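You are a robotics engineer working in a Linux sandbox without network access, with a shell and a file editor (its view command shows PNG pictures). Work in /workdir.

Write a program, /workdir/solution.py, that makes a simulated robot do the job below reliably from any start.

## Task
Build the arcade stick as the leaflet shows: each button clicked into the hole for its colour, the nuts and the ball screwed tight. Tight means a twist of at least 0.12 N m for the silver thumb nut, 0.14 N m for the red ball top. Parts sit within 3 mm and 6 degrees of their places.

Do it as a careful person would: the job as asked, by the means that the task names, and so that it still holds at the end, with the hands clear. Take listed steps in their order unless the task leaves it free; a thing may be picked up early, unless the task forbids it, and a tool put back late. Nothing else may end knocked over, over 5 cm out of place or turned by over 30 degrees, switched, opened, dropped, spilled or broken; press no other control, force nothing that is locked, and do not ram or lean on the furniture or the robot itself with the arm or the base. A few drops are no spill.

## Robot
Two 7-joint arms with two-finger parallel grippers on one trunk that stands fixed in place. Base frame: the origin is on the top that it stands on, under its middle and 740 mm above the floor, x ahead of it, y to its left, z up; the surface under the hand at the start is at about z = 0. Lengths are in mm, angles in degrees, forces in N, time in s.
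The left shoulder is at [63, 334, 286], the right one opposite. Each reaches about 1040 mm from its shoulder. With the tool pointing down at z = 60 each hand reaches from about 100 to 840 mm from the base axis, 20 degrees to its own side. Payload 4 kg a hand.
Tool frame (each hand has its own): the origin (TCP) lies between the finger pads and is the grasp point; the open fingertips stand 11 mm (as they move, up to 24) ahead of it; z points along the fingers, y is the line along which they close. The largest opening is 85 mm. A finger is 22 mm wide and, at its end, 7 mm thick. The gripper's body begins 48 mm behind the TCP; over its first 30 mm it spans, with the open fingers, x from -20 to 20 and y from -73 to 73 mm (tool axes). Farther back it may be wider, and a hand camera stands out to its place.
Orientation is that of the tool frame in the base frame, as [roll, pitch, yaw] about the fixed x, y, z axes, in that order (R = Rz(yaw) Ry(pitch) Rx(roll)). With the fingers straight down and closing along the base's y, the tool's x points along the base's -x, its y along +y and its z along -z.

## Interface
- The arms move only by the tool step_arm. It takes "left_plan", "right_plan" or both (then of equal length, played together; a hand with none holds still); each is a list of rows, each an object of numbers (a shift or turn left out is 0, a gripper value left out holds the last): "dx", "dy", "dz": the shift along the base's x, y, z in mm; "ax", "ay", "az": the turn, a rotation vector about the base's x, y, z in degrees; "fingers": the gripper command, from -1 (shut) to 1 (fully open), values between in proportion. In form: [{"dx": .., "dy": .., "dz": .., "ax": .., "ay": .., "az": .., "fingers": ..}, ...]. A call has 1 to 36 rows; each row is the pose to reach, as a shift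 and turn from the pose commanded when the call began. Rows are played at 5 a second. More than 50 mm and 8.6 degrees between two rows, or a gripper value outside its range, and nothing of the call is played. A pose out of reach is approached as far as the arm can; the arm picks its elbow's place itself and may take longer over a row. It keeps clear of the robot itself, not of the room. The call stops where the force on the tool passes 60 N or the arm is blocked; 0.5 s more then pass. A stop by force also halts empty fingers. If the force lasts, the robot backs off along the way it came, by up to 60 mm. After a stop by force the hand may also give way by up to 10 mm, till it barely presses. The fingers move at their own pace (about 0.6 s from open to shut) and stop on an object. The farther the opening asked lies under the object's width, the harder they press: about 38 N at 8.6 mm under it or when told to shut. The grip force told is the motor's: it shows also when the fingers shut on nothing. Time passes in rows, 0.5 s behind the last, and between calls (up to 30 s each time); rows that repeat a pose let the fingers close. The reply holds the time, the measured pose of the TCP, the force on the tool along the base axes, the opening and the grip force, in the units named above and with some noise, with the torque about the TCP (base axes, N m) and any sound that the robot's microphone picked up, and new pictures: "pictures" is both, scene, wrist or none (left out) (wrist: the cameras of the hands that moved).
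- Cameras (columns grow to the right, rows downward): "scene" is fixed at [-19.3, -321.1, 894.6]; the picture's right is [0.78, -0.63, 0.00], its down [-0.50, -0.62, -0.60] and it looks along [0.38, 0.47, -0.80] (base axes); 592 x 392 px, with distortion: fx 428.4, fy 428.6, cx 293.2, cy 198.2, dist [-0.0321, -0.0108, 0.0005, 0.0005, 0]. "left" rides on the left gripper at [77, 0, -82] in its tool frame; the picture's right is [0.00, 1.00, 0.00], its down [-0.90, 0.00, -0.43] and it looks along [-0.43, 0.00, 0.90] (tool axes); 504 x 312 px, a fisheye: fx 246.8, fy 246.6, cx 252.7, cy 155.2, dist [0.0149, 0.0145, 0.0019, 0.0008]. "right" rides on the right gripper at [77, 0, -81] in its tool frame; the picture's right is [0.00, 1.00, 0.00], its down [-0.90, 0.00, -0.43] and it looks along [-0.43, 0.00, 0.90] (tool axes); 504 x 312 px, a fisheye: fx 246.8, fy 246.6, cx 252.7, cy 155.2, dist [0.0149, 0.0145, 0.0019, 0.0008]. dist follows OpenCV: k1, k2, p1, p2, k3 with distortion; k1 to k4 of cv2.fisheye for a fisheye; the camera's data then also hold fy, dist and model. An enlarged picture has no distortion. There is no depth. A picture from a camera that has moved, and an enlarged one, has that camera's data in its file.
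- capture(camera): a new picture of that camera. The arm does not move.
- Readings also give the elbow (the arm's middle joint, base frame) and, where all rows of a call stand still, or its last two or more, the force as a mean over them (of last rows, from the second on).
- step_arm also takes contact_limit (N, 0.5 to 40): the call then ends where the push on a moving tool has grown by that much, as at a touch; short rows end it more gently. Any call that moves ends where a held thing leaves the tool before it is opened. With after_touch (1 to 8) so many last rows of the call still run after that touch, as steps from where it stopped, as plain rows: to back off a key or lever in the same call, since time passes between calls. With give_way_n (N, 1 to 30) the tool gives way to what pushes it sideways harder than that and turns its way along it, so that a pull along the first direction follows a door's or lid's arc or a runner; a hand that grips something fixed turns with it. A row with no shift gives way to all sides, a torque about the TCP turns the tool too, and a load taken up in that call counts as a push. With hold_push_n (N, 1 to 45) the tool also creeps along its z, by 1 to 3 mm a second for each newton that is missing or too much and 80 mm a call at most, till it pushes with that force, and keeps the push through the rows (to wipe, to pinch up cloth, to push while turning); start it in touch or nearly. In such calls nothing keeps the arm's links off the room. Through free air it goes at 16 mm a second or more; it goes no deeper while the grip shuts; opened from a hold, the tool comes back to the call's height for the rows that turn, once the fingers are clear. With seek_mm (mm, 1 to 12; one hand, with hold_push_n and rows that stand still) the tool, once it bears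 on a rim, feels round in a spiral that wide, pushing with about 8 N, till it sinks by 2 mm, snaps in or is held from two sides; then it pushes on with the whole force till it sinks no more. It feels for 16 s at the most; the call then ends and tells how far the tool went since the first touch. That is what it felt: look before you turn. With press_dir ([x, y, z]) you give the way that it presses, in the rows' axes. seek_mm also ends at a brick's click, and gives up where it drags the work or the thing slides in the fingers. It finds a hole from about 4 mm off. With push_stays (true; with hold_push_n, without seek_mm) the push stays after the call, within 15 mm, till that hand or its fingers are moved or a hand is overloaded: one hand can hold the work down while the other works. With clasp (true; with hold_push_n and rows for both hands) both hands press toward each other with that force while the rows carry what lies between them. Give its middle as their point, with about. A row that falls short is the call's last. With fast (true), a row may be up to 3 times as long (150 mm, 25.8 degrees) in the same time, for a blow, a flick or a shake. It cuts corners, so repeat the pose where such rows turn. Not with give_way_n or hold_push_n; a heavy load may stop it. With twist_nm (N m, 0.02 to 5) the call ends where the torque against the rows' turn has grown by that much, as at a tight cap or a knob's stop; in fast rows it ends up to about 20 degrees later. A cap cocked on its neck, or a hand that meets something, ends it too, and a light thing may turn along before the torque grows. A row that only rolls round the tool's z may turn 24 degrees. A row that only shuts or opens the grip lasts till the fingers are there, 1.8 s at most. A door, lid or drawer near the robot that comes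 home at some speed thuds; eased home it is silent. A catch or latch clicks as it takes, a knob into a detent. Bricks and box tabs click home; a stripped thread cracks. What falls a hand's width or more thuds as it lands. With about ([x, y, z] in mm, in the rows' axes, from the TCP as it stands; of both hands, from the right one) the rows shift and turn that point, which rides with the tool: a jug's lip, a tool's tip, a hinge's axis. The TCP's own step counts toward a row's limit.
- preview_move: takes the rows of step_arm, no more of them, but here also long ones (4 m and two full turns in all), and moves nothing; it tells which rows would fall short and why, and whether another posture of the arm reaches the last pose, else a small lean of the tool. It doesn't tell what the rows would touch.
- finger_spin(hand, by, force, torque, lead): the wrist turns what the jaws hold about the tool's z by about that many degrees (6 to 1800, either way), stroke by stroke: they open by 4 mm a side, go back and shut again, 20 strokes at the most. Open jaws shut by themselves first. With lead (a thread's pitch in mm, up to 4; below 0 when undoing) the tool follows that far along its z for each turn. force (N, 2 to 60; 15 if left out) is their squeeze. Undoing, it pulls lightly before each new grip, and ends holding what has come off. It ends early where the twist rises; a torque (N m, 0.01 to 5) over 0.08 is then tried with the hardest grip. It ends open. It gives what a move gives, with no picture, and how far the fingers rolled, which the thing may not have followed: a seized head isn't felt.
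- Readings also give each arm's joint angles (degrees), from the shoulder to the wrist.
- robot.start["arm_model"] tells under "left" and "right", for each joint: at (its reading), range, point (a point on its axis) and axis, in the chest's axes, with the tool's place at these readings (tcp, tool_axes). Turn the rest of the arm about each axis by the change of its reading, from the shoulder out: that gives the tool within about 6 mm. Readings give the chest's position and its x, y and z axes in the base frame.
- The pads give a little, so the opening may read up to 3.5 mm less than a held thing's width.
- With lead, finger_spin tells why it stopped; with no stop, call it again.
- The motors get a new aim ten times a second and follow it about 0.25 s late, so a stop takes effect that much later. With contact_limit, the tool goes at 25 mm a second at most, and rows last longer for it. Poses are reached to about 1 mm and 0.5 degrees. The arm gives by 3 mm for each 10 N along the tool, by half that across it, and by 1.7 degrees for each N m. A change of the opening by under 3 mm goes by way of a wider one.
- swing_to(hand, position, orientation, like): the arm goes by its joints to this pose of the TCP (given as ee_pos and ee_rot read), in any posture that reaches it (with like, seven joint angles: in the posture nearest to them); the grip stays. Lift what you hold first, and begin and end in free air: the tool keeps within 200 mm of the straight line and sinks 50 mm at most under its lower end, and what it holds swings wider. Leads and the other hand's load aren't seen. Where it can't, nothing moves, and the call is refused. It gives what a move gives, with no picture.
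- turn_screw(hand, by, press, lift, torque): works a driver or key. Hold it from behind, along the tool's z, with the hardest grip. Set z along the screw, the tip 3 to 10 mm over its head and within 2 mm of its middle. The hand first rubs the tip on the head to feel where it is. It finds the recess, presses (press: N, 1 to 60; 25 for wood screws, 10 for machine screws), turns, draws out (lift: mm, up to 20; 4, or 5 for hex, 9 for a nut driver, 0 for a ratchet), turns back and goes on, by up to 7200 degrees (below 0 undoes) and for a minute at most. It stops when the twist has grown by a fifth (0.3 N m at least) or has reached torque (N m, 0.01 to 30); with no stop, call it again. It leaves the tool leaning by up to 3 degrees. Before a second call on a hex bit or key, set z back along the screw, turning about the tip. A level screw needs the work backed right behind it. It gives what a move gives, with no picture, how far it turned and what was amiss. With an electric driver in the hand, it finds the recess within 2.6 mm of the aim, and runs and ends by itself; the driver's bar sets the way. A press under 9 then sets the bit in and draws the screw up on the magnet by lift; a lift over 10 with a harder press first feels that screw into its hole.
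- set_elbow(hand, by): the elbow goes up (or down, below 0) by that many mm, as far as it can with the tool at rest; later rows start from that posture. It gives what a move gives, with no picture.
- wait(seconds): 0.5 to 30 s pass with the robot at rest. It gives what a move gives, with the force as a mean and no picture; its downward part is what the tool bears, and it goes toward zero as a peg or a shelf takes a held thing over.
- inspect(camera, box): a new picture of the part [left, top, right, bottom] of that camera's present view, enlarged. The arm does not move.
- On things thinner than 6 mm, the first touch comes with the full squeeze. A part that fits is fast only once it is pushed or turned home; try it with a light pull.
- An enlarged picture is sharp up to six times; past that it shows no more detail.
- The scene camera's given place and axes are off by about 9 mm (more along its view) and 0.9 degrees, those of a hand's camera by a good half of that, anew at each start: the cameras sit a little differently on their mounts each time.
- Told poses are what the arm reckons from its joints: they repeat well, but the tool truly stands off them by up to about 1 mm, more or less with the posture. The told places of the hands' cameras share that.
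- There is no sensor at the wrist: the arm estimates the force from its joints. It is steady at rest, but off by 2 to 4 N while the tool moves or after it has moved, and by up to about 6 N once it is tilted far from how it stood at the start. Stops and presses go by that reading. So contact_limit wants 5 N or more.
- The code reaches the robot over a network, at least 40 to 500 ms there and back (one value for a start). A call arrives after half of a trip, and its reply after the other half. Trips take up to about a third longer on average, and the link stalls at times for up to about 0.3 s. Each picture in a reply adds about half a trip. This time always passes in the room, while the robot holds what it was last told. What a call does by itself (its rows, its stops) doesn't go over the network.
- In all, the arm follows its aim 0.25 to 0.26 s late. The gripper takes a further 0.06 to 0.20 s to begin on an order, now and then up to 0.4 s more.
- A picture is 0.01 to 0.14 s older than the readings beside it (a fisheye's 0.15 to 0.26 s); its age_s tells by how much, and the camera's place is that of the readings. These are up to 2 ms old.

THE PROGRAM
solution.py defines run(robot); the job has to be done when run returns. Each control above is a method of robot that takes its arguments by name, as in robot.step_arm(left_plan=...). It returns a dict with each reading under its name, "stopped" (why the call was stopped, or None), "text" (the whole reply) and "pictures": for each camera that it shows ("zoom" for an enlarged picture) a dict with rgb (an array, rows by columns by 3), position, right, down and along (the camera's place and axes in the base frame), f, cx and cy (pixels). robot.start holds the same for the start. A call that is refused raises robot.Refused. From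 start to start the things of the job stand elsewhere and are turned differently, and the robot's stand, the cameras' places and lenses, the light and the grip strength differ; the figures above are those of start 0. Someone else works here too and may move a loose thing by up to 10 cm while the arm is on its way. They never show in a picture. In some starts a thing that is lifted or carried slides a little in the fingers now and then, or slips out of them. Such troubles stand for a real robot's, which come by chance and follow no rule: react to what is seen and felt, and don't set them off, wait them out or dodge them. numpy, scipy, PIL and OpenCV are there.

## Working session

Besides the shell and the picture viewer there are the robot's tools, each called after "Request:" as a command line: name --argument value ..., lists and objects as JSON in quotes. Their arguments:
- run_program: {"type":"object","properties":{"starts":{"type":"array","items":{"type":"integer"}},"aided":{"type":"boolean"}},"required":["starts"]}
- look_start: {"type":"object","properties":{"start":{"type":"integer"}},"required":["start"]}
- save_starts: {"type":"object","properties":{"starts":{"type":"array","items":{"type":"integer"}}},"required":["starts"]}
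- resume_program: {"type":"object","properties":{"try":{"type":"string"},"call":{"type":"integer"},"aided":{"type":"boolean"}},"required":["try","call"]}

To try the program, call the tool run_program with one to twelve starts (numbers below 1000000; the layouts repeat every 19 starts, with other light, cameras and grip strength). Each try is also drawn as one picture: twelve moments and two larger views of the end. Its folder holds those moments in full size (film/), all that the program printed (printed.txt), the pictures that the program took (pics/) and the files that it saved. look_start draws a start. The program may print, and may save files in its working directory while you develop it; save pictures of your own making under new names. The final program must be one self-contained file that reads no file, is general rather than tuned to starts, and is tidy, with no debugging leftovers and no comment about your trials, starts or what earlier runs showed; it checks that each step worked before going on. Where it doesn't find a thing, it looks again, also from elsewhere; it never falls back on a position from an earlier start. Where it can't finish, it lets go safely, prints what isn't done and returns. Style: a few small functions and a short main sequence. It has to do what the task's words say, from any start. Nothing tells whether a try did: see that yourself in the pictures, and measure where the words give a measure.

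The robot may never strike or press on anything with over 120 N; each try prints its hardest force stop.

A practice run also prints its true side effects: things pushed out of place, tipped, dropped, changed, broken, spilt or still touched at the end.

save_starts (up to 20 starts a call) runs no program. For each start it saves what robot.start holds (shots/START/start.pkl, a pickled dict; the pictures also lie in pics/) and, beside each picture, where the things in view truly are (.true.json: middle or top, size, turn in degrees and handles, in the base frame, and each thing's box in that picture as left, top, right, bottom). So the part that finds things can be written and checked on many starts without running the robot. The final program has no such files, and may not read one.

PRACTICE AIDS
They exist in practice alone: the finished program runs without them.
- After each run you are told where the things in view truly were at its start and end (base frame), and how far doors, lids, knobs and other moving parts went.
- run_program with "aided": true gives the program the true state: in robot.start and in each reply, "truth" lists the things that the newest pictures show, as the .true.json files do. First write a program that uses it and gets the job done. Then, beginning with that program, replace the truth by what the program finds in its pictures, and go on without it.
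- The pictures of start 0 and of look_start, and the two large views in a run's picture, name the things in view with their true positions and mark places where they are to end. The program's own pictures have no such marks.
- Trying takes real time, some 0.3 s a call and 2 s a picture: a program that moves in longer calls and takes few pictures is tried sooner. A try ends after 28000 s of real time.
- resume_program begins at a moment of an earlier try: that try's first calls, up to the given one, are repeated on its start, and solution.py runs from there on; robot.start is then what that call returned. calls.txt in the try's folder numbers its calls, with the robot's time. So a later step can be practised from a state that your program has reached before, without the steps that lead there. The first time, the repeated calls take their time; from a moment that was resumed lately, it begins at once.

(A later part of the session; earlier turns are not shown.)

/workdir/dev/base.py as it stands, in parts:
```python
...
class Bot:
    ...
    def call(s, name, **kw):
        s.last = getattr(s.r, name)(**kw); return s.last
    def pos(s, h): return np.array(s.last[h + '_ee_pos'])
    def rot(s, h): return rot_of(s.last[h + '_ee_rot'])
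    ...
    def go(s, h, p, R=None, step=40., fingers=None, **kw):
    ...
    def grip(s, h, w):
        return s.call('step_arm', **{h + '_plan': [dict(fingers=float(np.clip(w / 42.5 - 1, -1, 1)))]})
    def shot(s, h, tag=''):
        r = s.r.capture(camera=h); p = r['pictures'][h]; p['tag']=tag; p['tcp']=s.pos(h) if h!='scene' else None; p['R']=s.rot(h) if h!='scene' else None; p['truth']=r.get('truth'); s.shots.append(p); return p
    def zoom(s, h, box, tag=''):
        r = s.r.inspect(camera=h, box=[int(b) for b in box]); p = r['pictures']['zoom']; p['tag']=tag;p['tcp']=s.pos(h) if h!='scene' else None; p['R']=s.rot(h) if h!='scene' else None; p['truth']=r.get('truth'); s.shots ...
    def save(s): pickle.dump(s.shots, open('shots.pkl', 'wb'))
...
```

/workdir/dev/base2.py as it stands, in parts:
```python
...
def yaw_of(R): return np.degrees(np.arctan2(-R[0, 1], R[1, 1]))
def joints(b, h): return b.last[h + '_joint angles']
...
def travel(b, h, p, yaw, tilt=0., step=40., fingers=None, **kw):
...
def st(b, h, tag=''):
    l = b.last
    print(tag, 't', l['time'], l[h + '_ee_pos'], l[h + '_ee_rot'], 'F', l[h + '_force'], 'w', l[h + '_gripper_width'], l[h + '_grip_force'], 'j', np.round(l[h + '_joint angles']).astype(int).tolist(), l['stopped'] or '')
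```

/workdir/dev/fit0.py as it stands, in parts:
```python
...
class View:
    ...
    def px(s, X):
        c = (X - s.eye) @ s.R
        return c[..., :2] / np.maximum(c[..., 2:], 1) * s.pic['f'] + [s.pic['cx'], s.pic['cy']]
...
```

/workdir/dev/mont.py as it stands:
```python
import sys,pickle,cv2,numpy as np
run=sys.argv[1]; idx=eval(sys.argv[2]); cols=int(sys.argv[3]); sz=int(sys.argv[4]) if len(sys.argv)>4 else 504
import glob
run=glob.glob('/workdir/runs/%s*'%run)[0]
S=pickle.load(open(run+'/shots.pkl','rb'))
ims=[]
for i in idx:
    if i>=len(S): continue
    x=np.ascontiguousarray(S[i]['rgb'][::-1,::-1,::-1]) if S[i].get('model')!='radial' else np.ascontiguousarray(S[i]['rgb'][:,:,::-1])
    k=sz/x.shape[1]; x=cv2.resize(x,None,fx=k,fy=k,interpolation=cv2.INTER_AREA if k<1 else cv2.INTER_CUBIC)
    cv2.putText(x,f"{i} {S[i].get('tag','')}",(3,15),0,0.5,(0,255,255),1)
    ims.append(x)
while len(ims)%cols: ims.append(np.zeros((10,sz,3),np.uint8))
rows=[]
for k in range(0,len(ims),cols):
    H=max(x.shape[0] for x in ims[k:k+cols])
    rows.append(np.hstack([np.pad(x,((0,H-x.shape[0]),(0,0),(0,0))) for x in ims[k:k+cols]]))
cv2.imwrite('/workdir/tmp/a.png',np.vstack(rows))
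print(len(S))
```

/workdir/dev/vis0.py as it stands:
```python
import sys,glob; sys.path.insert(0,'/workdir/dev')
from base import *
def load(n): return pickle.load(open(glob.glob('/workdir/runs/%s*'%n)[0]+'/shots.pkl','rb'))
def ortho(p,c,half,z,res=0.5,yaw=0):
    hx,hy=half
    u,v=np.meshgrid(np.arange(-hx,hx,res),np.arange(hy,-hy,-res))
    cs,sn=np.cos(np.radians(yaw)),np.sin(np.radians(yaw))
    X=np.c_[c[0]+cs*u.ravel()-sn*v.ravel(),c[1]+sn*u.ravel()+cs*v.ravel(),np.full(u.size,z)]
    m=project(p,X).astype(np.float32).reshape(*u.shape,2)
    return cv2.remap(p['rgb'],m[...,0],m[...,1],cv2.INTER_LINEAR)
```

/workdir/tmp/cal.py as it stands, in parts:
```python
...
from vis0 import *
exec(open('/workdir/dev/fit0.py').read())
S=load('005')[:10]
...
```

View /workdir/tmp/a.png

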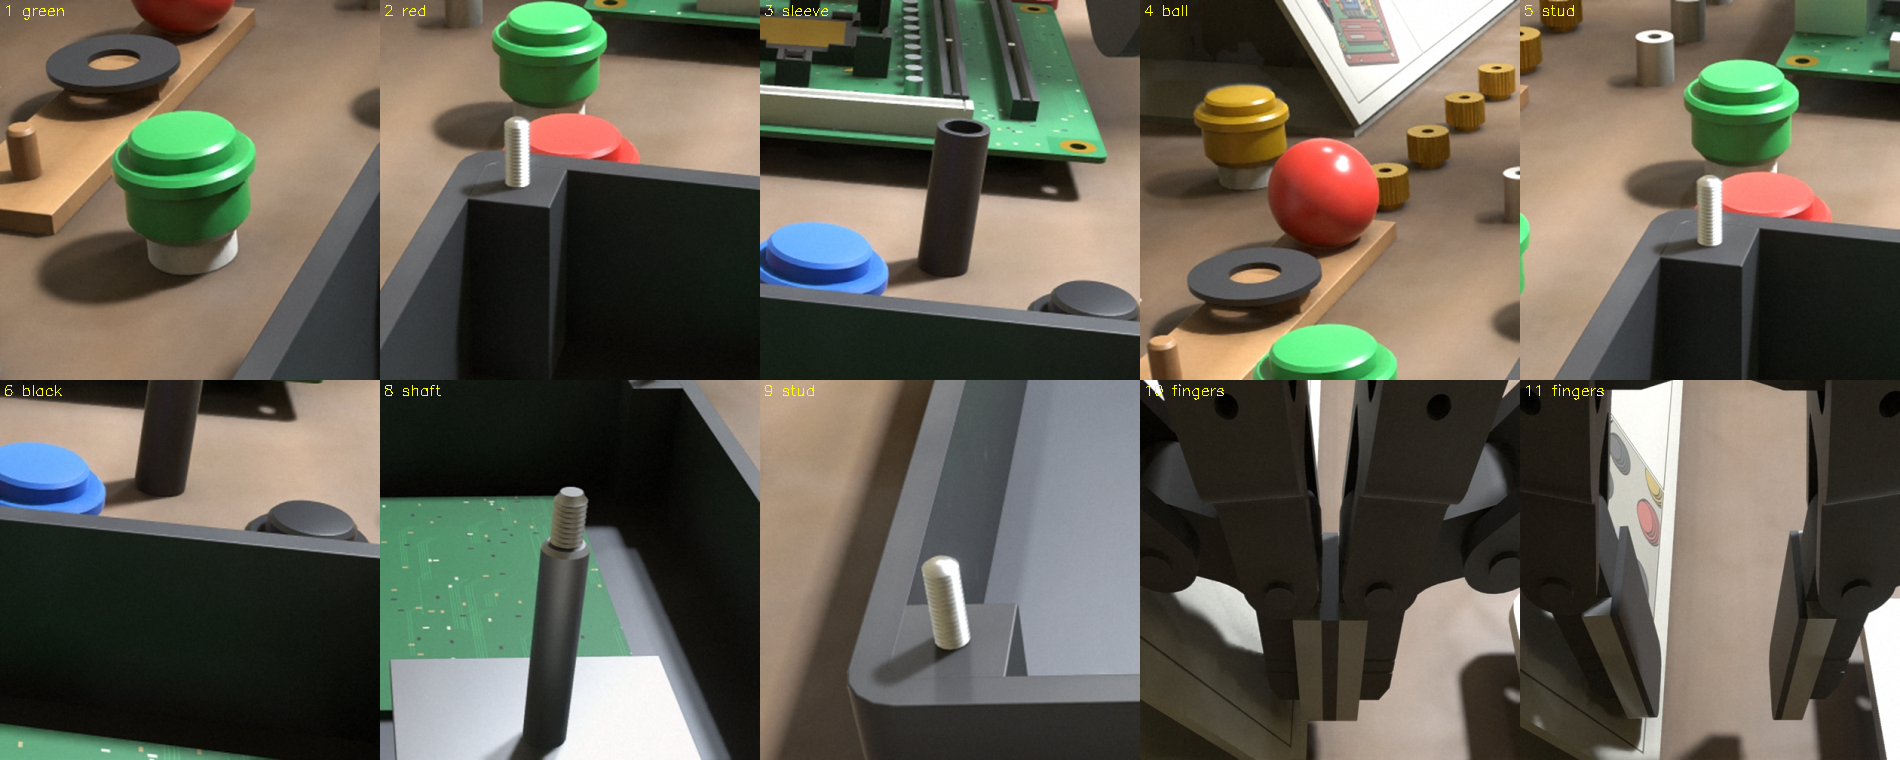

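```bash
cd /workdir; cat >> dev/vis0.py <<'E'
exec(open('/workdir/dev/fit0.py').read())
M0=np.array([0.417, 4.251, 4.341, 0.341, 0.022, -0.312])
def side(v,c,z0,z1,half=22,res=0.1):
    d=np.array([c[0],c[1],0])-v.eye; d[2]=0; d/=np.linalg.norm(d); t=np.array([d[1],-d[0],0])
    u,z=np.meshgrid(np.arange(-half,half,res),np.arange(z1,z0,-res))
    X=np.array([c[0],c[1],0])+u[...,None]*t+z[...,None]*[0,0,1.]
    uv=v.px(X).astype(np.float32); im=cv2.remap((np.sqrt(v.rgb/255.)*255).astype(np.uint8),uv[...,0],uv[...,1],cv2.INTER_CUBIC)
    for zz in range(int(np.ceil(z0/5)*5),int(z1),5):
        y=int((z1-zz)/res); cv2.putText(im,str(zz),(0,y+4),0,0.4,(255,255,0),1)
        for uu in range(-20,21,5):
            if abs(uu)<half: cv2.circle(im,(int((uu+half)/res),y),1,(255,255,0) if uu else (0,255,255),-1)
    return im
E
cat > tmp/g.py <<'E'
import sys; sys.path.insert(0,'/workdir/dev')
from vis0 import *
S=load('006'); S4=load('004')
V=lambda p:View(p,M0)
ims=[side(V(S[1]),(412,2),-8,52,20),side(V(S[8]),(264,224),42,102,10),side(V(S[9]),(343,255),20,80,10),side(V(S[3]),(247,-98),-8,52,12),side(V(S[4]),(464,-116),-8,52,22),side(V(S[4]),(464,-70),-8,52,22),side(V(S4[14]),(420,138),-8,52,15)]
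cv2.imwrite('tmp/a.png',np.hstack([i[:600] for i in ims])[:,:,::-1])
E
python3 tmp/g.py
```

```text
(no output)
```

View /workdir/tmp/a.png

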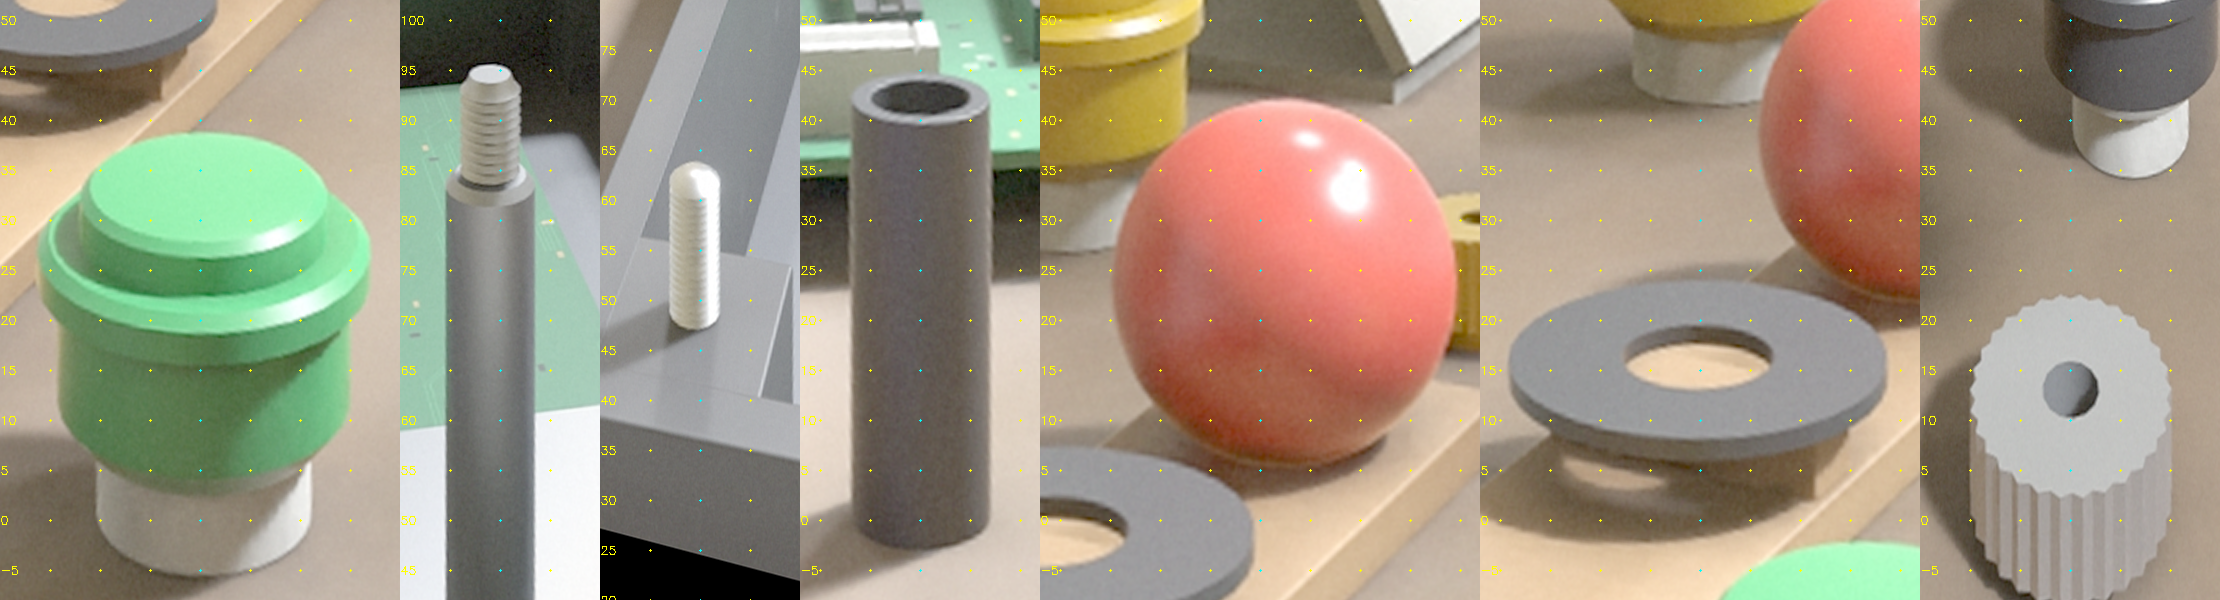

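```bash
cd /workdir; cat > dev/e1.py <<'E'
def run(robot):
    b = Bot(robot); t0=time.time()
    PARK={'left':([300,340,540],90),'right':([300,-380,540],-90)}
    VIEWS={'left':[([470,310,370],90),([250,310,370],90),([180,150,370],180),([270,90,370],90),([480,90,370],90)],
           'right':[([480,-80,370],-90),([270,-80,370],-90),([180,-130,370],180),([330,0,370],180)]}
    for h in PARK:
        travel(b,h,b.pos(h)+[-60,0,120],yaw_of(b.rot(h)),fingers=-1.)
        travel(b,h,*PARK[h]); b.call('set_elbow',hand=h,by=300)
    for h in PARK:
        for p,yaw in VIEWS[h]:
            t1=time.time(); s1=b.last['time']
            travel(b,h,p,yaw); t2=time.time(); s2=b.last['time']
            b.call('set_elbow',hand=h,by=300); t3=time.time()
            b.zoom(h,[142,0,362,220],h); t4=time.time()
            b.shot(h,h); 
            b.shots[-1]['joints']=joints(b,h)
            if 0: print('sim %.1f real %.1f; elbow sim %.1f real %.1f; zoom %.1f shot %.1f'%(s2-s1,t2-t1,b.last['time']-s2,t3-t2,t4-t3,time.time()-t4))
        travel(b,h,*PARK[h])
    print('real',time.time()-t0,'sim %.1f real %.1f; elbow real %.1f; zoom %.1f'%(s2-s1,t2-t1,t3-t2,t4-t3))
    b.save()
E
cat dev/base.py dev/base2.py dev/e1.py > solution.py
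```

```text
(no output)
```

Request:
run_program --starts '[9,10,3]'

```text
start 9: the program ran to its end; ended at 64 s after 44 calls; force stops 0; side effects: none; picture: runs/007_start9/film.png
truly, at the start (base frame, mm): arcade stick case middle [272.0, 94.0, 47.0], turned -90.0 degrees; button panel middle [324.0, 326.0, 16.0], turned 1.0 degrees; lever sleeve middle [570.0, -166.0, 21.0], turned -133.0 degrees; dust disc middle [462.0, -96.0, 15.0], turned -90.0 degrees; silver thumb nut middle [462.0, 202.0, 7.0], turned -85.0 degrees; silver thumb nut middle [460.0, 159.0, 7.0], turned -77.0 degrees; silver thumb nut middle [459.0, 115.0, 7.0], turned -102.0 degrees; silver thumb nut middle [467.0, 76.0, 7.0], turned -85.0 degrees; red arcade button middle [265.0, -154.0, 17.0], turned 80.0 degrees; red arcade button middle [192.0, -108.0, 17.0], turned -62.0 degrees; yellow arcade button middle [260.0, -81.0, 17.0], turned -97.0 degrees; yellow arcade button middle [136.0, -12.0, 17.0], turned 92.0 degrees; green arcade button middle [101.0, 172.0, 17.0], turned 51.0 degrees; green arcade button middle [125.0, -79.0, 17.0], turned -7.0 degrees; blue arcade button middle [323.0, -141.0, 17.0], turned 79.0 degrees; blue arcade button middle [72.0, -231.0, 17.0], turned 145.0 degrees
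truly, at the end (base frame, mm): arcade stick case middle [272.0, 94.0, 47.0], turned -90.0 degrees; button panel middle [324.0, 326.0, 16.0], turned 1.0 degrees; lever sleeve middle [570.0, -166.0, 21.0], turned -133.0 degrees; dust disc middle [462.0, -96.0, 15.0], turned -90.0 degrees; silver thumb nut middle [462.0, 202.0, 7.0], turned -85.0 degrees; silver thumb nut middle [460.0, 159.0, 7.0], turned -77.0 degrees; silver thumb nut middle [459.0, 115.0, 7.0], turned -102.0 degrees; silver thumb nut middle [467.0, 76.0, 7.0], turned -85.0 degrees; red arcade button middle [265.0, -154.0, 17.0], turned 80.0 degrees; red arcade button middle [192.0, -108.0, 17.0], turned -62.0 degrees; yellow arcade button middle [260.0, -81.0, 17.0], turned -97.0 degrees; yellow arcade button middle [136.0, -12.0, 17.0], turned 92.0 degrees; green arcade button middle [101.0, 172.0, 17.0], turned 51.0 degrees; green arcade button middle [125.0, -79.0, 17.0], turned -7.0 degrees; blue arcade button middle [323.0, -141.0, 17.0], turned 79.0 degrees; blue arcade button middle [72.0, -231.0, 17.0], turned 145.0 degrees
real 77.05602860450745 sim 3.4 real 2.6; elbow real 1.1; zoom 1.5

start 10: the program ran to its end; ended at 57 s after 44 calls; force stops 0; side effects: none; picture: runs/007_start10/film.png
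truly, at the start (base frame, mm): arcade stick case middle [226.0, 227.0, 47.0], turned -90.0 degrees; button panel middle [277.0, 484.0, 16.0], turned 0.0 degrees; lever sleeve middle [173.0, 7.0, 21.0], turned 76.0 degrees; dust disc middle [414.0, 99.0, 15.0], turned -93.0 degrees; silver thumb nut middle [415.0, 366.0, 7.0], turned -129.0 degrees; silver thumb nut middle [404.0, 205.0, 7.0], turned 50.0 degrees; silver thumb nut middle [411.0, 321.0, 7.0], turned 5.0 degrees; silver thumb nut middle [350.0, 70.0, 7.0], turned -162.0 degrees; red arcade button middle [285.0, -15.0, 17.0], turned -84.0 degrees; red arcade button middle [70.0, 86.0, 17.0], turned -27.0 degrees; yellow arcade button middle [-47.0, 85.0, 17.0], turned -110.0 degrees; yellow arcade button middle [348.0, -16.0, 17.0], turned 53.0 degrees; green arcade button middle [508.0, -57.0, 17.0], turned -96.0 degrees; green arcade button middle [119.0, -21.0, 17.0], turned -99.0 degrees; blue arcade button middle [354.0, 135.0, 17.0], turned -94.0 degrees; blue arcade button middle [235.0, 59.0, 17.0], turned 18.0 degrees
truly, at the end (base frame, mm): arcade stick case middle [226.0, 227.0, 47.0], turned -90.0 degrees; button panel middle [277.0, 484.0, 16.0], turned 0.0 degrees; lever sleeve middle [173.0, 7.0, 21.0], turned 76.0 degrees; dust disc middle [414.0, 99.0, 15.0], turned -93.0 degrees; silver thumb nut middle [415.0, 366.0, 7.0], turned -129.0 degrees; silver thumb nut middle [404.0, 205.0, 7.0], turned 50.0 degrees; silver thumb nut middle [411.0, 321.0, 7.0], turned 5.0 degrees; silver thumb nut middle [350.0, 70.0, 7.0], turned -162.0 degrees; red arcade button middle [285.0, -15.0, 17.0], turned -84.0 degrees; red arcade button middle [70.0, 86.0, 17.0], turned -27.0 degrees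; yellow arcade button middle [-47.0, 85.0, 17.0], turned -110.0 degrees; yellow arcade button middle [348.0, -16.0, 17.0], turned 53.0 degrees; green arcade button middle [508.0, -57.0, 17.0], turned -96.0 degrees; green arcade button middle [119.0, -21.0, 17.0], turned -99.0 degrees; blue arcade button middle [354.0, 135.0, 17.0], turned -94.0 degrees; blue arcade button middle [235.0, 59.0, 17.0], turned 18.0 degrees
real 66.89387512207031 sim 2.6 real 2.4; elbow real 1.1; zoom 1.2

start 3: the program ran to its end; ended at 57 s after 45 calls; force stops 0; side effects: none; picture: runs/007_start3/film.png
truly, at the start (base frame, mm): arcade stick case middle [320.0, 145.0, 47.0], turned -86.0 degrees; button panel middle [371.0, 386.0, 16.0], turned 0.0 degrees; lever sleeve middle [560.0, -167.0, 21.0], turned -102.0 degrees; dust disc middle [513.0, -53.0, 15.0], turned -93.0 degrees; silver thumb nut middle [505.0, 258.0, 7.0], turned -115.0 degrees; silver thumb nut middle [484.0, 204.0, 7.0], turned -68.0 degrees; silver thumb nut middle [453.0, 5.0, 7.0], turned 127.0 degrees; silver thumb nut middle [521.0, 55.0, 7.0], turned 120.0 degrees; red arcade button middle [392.0, -115.0, 17.0], turned -95.0 degrees; red arcade button middle [271.0, -84.0, 17.0], turned 38.0 degrees; yellow arcade button middle [154.0, -130.0, 17.0], turned 2.0 degrees; yellow arcade button middle [443.0, -61.0, 17.0], turned -91.0 degrees; green arcade button middle [362.0, -29.0, 17.0], turned -78.0 degrees; green arcade button middle [329.0, -112.0, 17.0], turned -10.0 degrees; blue arcade button middle [635.0, -159.0, 17.0], turned 102.0 degrees; blue arcade button middle [102.0, 46.0, 17.0], turned 160.0 degrees
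truly, at the end (base frame, mm): arcade stick case middle [320.0, 145.0, 47.0], turned -86.0 degrees; button panel middle [371.0, 386.0, 16.0], turned 0.0 degrees; lever sleeve middle [560.0, -167.0, 21.0], turned -102.0 degrees; dust disc middle [513.0, -53.0, 15.0], turned -93.0 degrees; silver thumb nut middle [505.0, 258.0, 7.0], turned -115.0 degrees; silver thumb nut middle [484.0, 204.0, 7.0], turned -68.0 degrees; silver thumb nut middle [453.0, 5.0, 7.0], turned 127.0 degrees; silver thumb nut middle [521.0, 55.0, 7.0], turned 120.0 degrees; red arcade button middle [392.0, -115.0, 17.0], turned -95.0 degrees; red arcade button middle [271.0, -84.0, 17.0], turned 38.0 degrees; yellow arcade button middle [154.0, -130.0, 17.0], turned 2.0 degrees; yellow arcade button middle [443.0, -61.0, 17.0], turned -91.0 degrees; green arcade button middle [362.0, -29.0, 17.0], turned -78.0 degrees; green arcade button middle [329.0, -112.0, 17.0], turned -10.0 degrees; blue arcade button middle [635.0, -159.0, 17.0], turned 102.0 degrees; blue arcade button middle [102.0, 46.0, 17.0], turned 160.0 degrees
real 68.97859954833984 sim 1.9 real 1.6; elbow real 1.2; zoom 1.1
```

```bash
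cd /workdir; ls runs; python3 dev/mont.py "*start10" "range(0,18,2)" 5 380
```

```text
002_start1
003_start0
004_start0
005_start0
006_start0
007_start10
007_start3
007_start9
18
```

View /workdir/tmp/a.png

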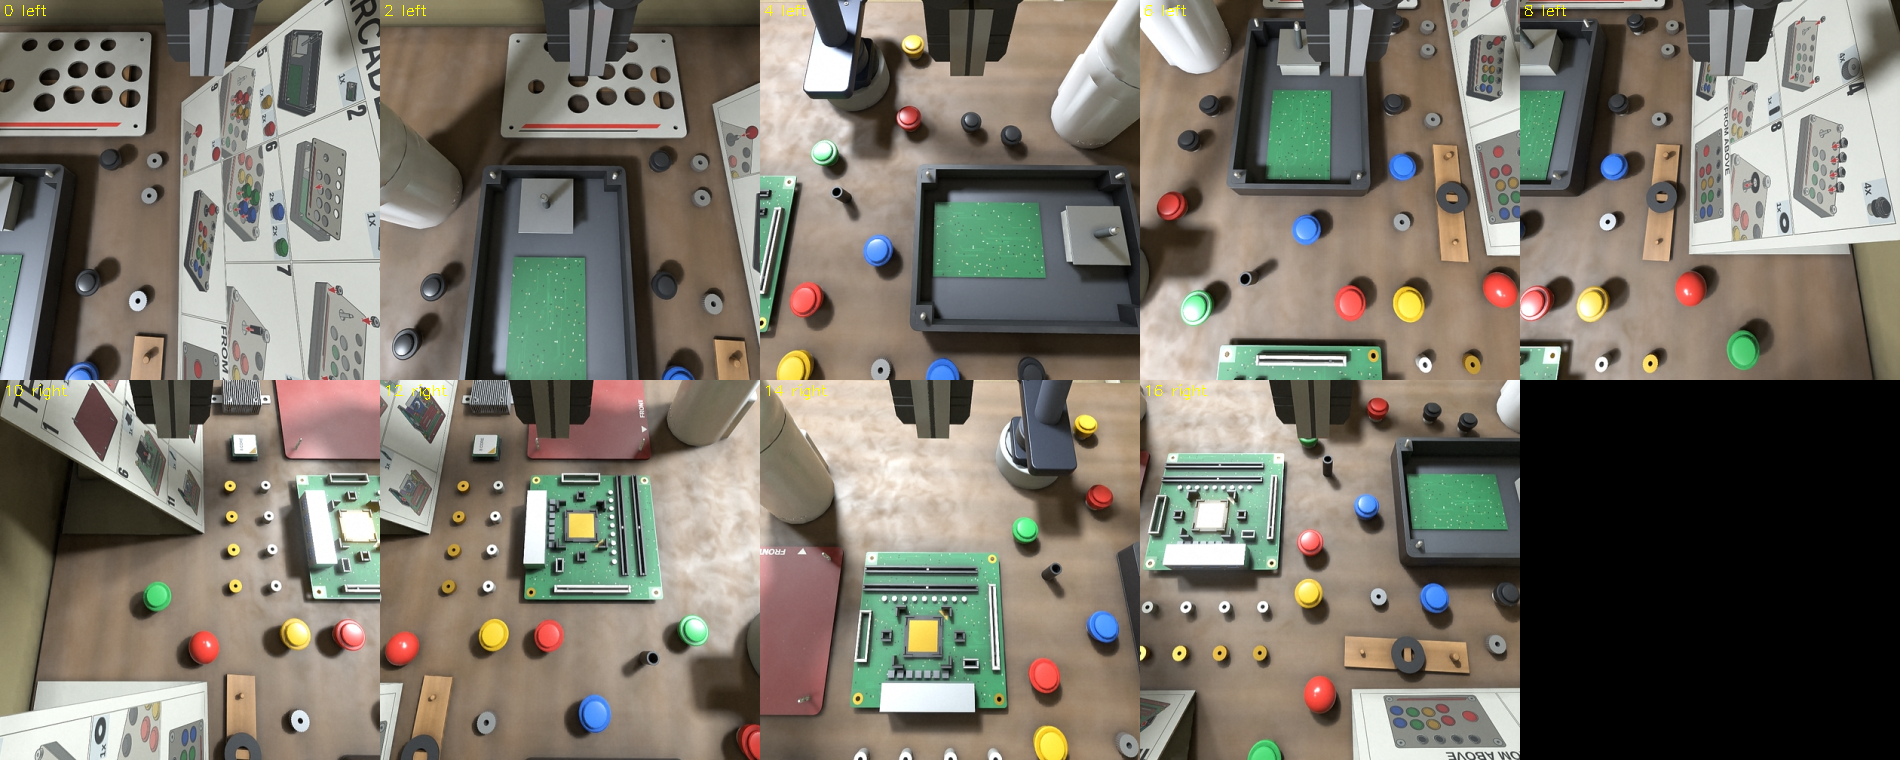

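```bash
cd /workdir; cat > dev/e1.py <<'E'
def run(robot):
    b = Bot(robot); h='left'
    travel(b,'right',[400,-200,300],-90)
    travel(b,h,[400,300,330],yaw_of(b.rot(h)))
    travel(b,h,[330,250,200],-90); b.call('set_elbow',hand=h,by=300)
    travel(b,h,[330,200,150],-90)
    out=[]
    for i in range(6):
        p=b.zoom(h,[200,100,300,200]); R=np.c_[p['right'],p['down'],p['along']]
        out.append(np.r_[b.pos(h),b.last[h+'_ee_rot'],p['position'],Rot.from_matrix(R).as_euler('xyz',degrees=True)])
        b.call('wait',seconds=0.5)
    np.set_printoptions(suppress=True,linewidth=200,precision=2); print(np.array(out))
    print(robot.inspect(camera=h,box=[200,100,300,200])['text'])
    travel(b,'right',[330,-160,230],90,50); b.shot('right'); b.zoom('right',[152,0,352,200])
    travel(b,h,[330,200,150],0); b.zoom('right',[152,0,352,200])
    b.grip(h,25);  b.zoom('right',[152,0,352,200])
    travel(b,h,[330,200,150],-90); b.zoom('right',[152,0,352,200])
    travel(b,h,[410,-20,150],-90) if 0 else None
    travel(b,h,[327,340,100],-90); 
    for w in (0,25,45,60):
        b.grip(h,w); b.grip(h,w)
        travel(b,h,[215+15,380,48],-180 if 0 else -90) if 0 else None
        travel(b,h,[327,322,46],-90)
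        r=b.go(h,[327,322,30],None,step=1.0,contact_limit=6); 
        r=b.call('wait',seconds=0.5); st(b,h,'touch %d'%w)
        travel(b,h,[327,322,50],-90)
    print(robot.preview_move(left_plan=[dict(dx=-280,dy=-280,dz=0),dict(dx=-327,dy=-322,dz=0)]))
    b.save()
E
cat dev/base.py dev/base2.py dev/e1.py > solution.py; python3 - <<'E'
import pickle,numpy as np
from scipy.spatial.transform import Rotation as Rot
for h in ('left','right'):
    o=[]
    for s in range(19):
        d=pickle.load(open(f'/workdir/shots/{s}/start.pkl','rb')); p=d['pictures'][h]
        R=Rot.from_euler('xyz',d[h+'_ee_rot'],degrees=True).as_matrix()
        o.append(np.r_[R.T@(p['position']-d[h+'_ee_pos']),R.T@p['along']*57.3,p['f'],p['cx'],p['cy']])
    print(np.round(np.mean(o,0),2),np.round(np.std(o,0),2))
E
```

```text
[ 7.677e+01  4.000e-02 -8.211e+01 -2.465e+01  1.000e-02  5.173e+01
  2.468e+02  2.527e+02  1.552e+02] [0.34 0.43 0.19 0.05 0.06 0.03 0.   0.   0.  ]
[ 7.676e+01 -8.000e-02 -8.220e+01 -2.465e+01 -0.000e+00  5.173e+01
  2.468e+02  2.527e+02  1.552e+02] [0.44 0.42 0.19 0.04 0.07 0.02 0.   0.   0.  ]
```

Request:
run_program --starts '[0]'

```text
start 0: the program ran to its end; ended at 83 s after 54 calls; force stops 0; side effects: none; picture: runs/008_start0/film.png
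truly, at the start (base frame, mm): arcade stick case middle [272.0, 144.0, 47.0], turned -90.0 degrees; button panel middle [327.0, 384.0, 16.0], turned 0.0 degrees; lever sleeve middle [247.0, -98.0, 21.0], turned 10.0 degrees; dust disc middle [464.0, -70.0, 15.0], turned -90.0 degrees; silver thumb nut middle [489.0, 394.0, 7.0], turned -120.0 degrees; silver thumb nut middle [445.0, 256.0, 7.0], turned -66.0 degrees; silver thumb nut middle [420.0, 138.0, 7.0], turned 25.0 degrees; silver thumb nut middle [439.0, 65.0, 7.0], turned 164.0 degrees; red arcade button middle [344.0, -23.0, 17.0], turned -16.0 degrees; red arcade button middle [106.0, -22.0, 17.0], turned -165.0 degrees; yellow arcade button middle [159.0, -95.0, 17.0], turned -28.0 degrees; yellow arcade button middle [521.0, -184.0, 17.0], turned 141.0 degrees; green arcade button middle [412.0, 2.0, 17.0], turned -86.0 degrees; green arcade button middle [366.0, -99.0, 17.0], turned -173.0 degrees; blue arcade button middle [281.0, -35.0, 17.0], turned -69.0 degrees; blue arcade button middle [112.0, 79.0, 17.0], turned -4.0 degrees
truly, at the end (base frame, mm): arcade stick case middle [272.0, 144.0, 47.0], turned -90.0 degrees; button panel middle [327.0, 384.0, 16.0], turned 0.0 degrees; lever sleeve middle [247.0, -98.0, 21.0], turned 10.0 degrees; dust disc middle [464.0, -70.0, 15.0], turned -90.0 degrees; silver thumb nut middle [489.0, 394.0, 7.0], turned -120.0 degrees; silver thumb nut middle [445.0, 256.0, 7.0], turned -66.0 degrees; silver thumb nut middle [420.0, 138.0, 7.0], turned 25.0 degrees; silver thumb nut middle [439.0, 65.0, 7.0], turned 164.0 degrees; red arcade button middle [344.0, -23.0, 17.0], turned -16.0 degrees; red arcade button middle [106.0, -22.0, 17.0], turned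 -165.0 degrees; yellow arcade button middle [159.0, -95.0, 17.0], turned -28.0 degrees; yellow arcade button middle [521.0, -184.0, 17.0], turned 141.0 degrees; green arcade button middle [412.0, 2.0, 17.0], turned -86.0 degrees; green arcade button middle [366.0, -99.0, 17.0], turned -173.0 degrees; blue arcade button middle [281.0, -35.0, 17.0], turned -69.0 degrees; blue arcade button middle [112.0, 79.0, 17.0], turned -4.0 degrees
[[329.9  199.7  149.9  179.8   -0.1   90.2  329.6  276.5  232.1  154.58  -0.15   0.21]
 [329.7  199.9  150.1  179.8    0.1   90.3  329.5  276.6  231.6  154.45  -0.22   0.24]
 [329.7  199.9  150.1  179.8    0.1   90.3  329.5  276.6  231.6  154.45  -0.22   0.25]
 [329.7  199.9  150.1  179.8    0.1   90.3  329.5  276.6  231.6  154.45  -0.22   0.24]
 [329.7  199.9  150.1  179.8    0.1   90.3  329.5  276.6  231.6  154.45  -0.22   0.24]
 [329.7  199.9  150.1  179.8    0.1   90.3  329.5  276.6  231.6  154.45  -0.22   0.24]]
4.90 times; it has an f, cx and cy of its own
STOP stopped in row 8 (left hand): the force on the tool changed by as much as was asked; the commanded pose now lies on the row's line, as far along as the tool got
touch 0 t 60.9 [327.0, 321.8, 41.7] [-180.0, 0.1, 90.0] F [-0.4, 3.1, 0.3] w 0.0 27.8 j [6, 28, 7, 139, -14, 13, -77] 
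STOP stopped in row 8 (left hand): the force on the tool changed by as much as was asked; the commanded pose now lies on the row's line, as far along as the tool got
touch 25 t 67.8 [327.2, 321.8, 41.8] [179.7, -0.3, 90.0] F [1.3, 1.9, -0.3] w 24.7 0.1 j [8, 28, 7, 140, -14, 13, -77] 
STOP stopped in row 8 (left hand): the force on the tool changed by as much as was asked; the commanded pose now lies on the row's line, as far along as the tool got
touch 45 t 74.6 [327.2, 321.9, 39.7] [180.0, 0.1, 90.0] F [-0.8, 1.3, 1.9] w 44.7 0.2 j [6, 28, 7, 139, -14, 13, -76] 
STOP stopped in row 13 (left hand): the force on the tool changed by as much as was asked; the commanded pose now lies on the row's line, as far along as the tool got
touch 60 t 82.0 [326.7, 321.7, 36.9] [-180.0, 0.1, 89.9] F [-0.4, 0.8, 2.8] w 60.1 0.2 j [6, 29, 6, 140, -15, 12, -76] 
{'stopped': None, 'text': 'left hand would fall short: row 1, 2 (row 1: joint 4, 7 at its end (1 is at the shoulder); short by 322.0 mm and 0.0 degrees; no clear posture reaches the last pose from here)', 'left hand would fall short': 'row 1, 2 (row 1: joint 4, 7 at its end (1 is at the shoulder); short by 322.0 mm and 0.0 degrees; no clear posture reaches the last pose from here)', 'pictures': {}}
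```

```bash
cd /workdir; head -12 runs/008*/printed.txt | cut -c1-200; python3 dev/mont.py "008" "range(7,11)" 4 480
```

```text
[[329.9  199.7  149.9  179.8   -0.1   90.2  329.6  276.5  232.1  154.58  -0.15   0.21]
 [329.7  199.9  150.1  179.8    0.1   90.3  329.5  276.6  231.6  154.45  -0.22   0.24]
 [329.7  199.9  150.1  179.8    0.1   90.3  329.5  276.6  231.6  154.45  -0.22   0.25]
 [329.7  199.9  150.1  179.8    0.1   90.3  329.5  276.6  231.6  154.45  -0.22   0.24]
 [329.7  199.9  150.1  179.8    0.1   90.3  329.5  276.6  231.6  154.45  -0.22   0.24]
 [329.7  199.9  150.1  179.8    0.1   90.3  329.5  276.6  231.6  154.45  -0.22   0.24]]
4.90 times; it has an f, cx and cy of its own
STOP stopped in row 8 (left hand): the force on the tool changed by as much as was asked; the commanded pose now lies on the row's line, as far along as the tool got
touch 0 t 60.9 [327.0, 321.8, 41.7] [-180.0, 0.1, 90.0] F [-0.4, 3.1, 0.3] w 0.0 27.8 j [6, 28, 7, 139, -14, 13, -77] 
STOP stopped in row 8 (left hand): the force on the tool changed by as much as was asked; the commanded pose now lies on the row's line, as far along as the tool got
touch 25 t 67.8 [327.2, 321.8, 41.8] [179.7, -0.3, 90.0] F [1.3, 1.9, -0.3] w 24.7 0.1 j [8, 28, 7, 140, -14, 13, -77] 
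STOP stopped in row 8 (left hand): the force on the tool changed by as much as was asked; the commanded pose now lies on the row's line, as far along as the tool got
11
```

View /workdir/tmp/a.png

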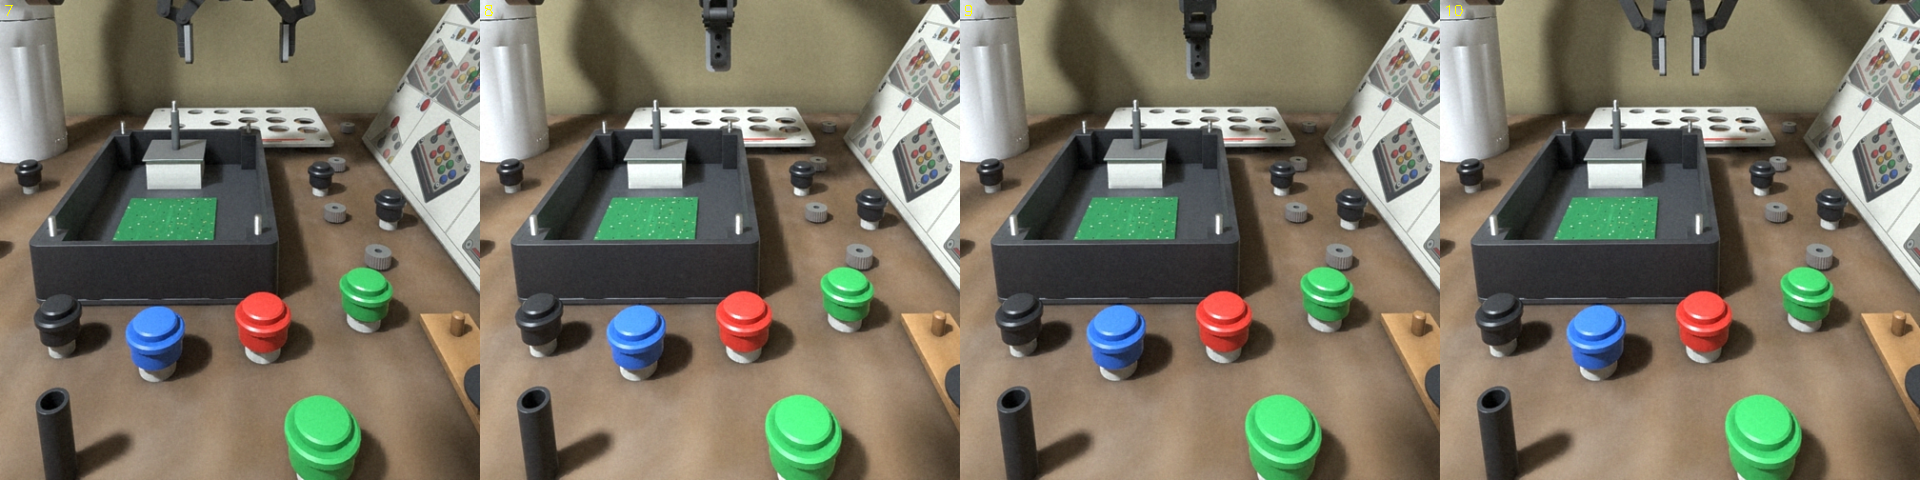

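```bash
cd /workdir; cat > tmp/g.py <<'E'
import sys; sys.path.insert(0,'/workdir/dev')
from vis0 import *
np.set_printoptions(suppress=True,linewidth=200,precision=2)
for r in ('007_start9','007_start3','005','008'):
    S=load(r)
    o=[]
    for p in S[:10] if r!='008' else S[:3]:
        Rc=np.c_[p['right'],p['down'],p['along']]
        N=Rot.from_euler('x',0).as_matrix()
        a=np.radians(25.48); Rtc=np.array([[0,-np.cos(a),-np.sin(a)],[1,0,0],[0,-np.sin(a),np.cos(a)]])
        Rt=Rc@Rtc.T
        o.append(np.r_[p['R'].T@(p['position']-p['tcp']),Rt.T@(p['position']-p['tcp']),Rot.from_matrix(p['R'].T@Rt).as_rotvec(degrees=True)])
    print(r);print(np.array(o)[::2])
E
python3 tmp/g.py
```

```text
007_start9
[[ 76.4   -0.72 -81.9   76.37  -0.52 -81.95  -0.13  -0.03  -0.01]
 [ 76.8   -0.38 -81.9   76.75  -0.32 -81.96  -0.05  -0.04   0.01]
 [ 77.64  -0.33 -81.87  77.42  -0.37 -82.08   0.04  -0.16  -0.01]
 [ 76.4   -0.44 -82.1   76.42  -0.33 -82.08  -0.04   0.01  -0.04]
 [ 76.42  -0.31 -82.17  76.46  -0.23 -82.13  -0.04   0.03  -0.01]]
007_start3
[[ 77.14  -0.14 -81.87  77.03  -0.06 -81.96  -0.03  -0.07  -0.03]
 [ 77.59  -0.09 -81.83  77.37  -0.11 -82.04   0.01  -0.16   0.01]
 [ 76.88   0.54 -81.91  76.88   0.4  -81.91   0.05   0.     0.05]
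 [ 77.46  -0.17 -81.64  77.3   -0.16 -81.78   0.03  -0.11  -0.04]
 [ 77.34  -0.17 -82.07  77.25  -0.16 -82.16  -0.03  -0.07   0.03]]
005
[[ 77.16   0.32 -82.27  77.13   0.15 -82.3    0.07  -0.02   0.05]
 [ 76.35   0.21 -82.07  76.45   0.15 -81.98   0.03   0.07  -0.  ]
 [ 76.75   0.12 -82.1   76.76   0.03 -82.09   0.03   0.01   0.03]
 [ 77.29  -0.24 -81.87  77.22  -0.22 -81.93   0.02  -0.05  -0.03]
 [ 76.27  -0.38 -81.97  76.28  -0.35 -81.95   0.01   0.01  -0.03]]
008
[[ 76.94   0.25 -82.07  76.88   0.19 -82.12   0.05  -0.04  -0.01]
 [ 76.56   0.49 -81.63  76.6    0.44 -81.58  -0.02   0.03   0.05]]
```

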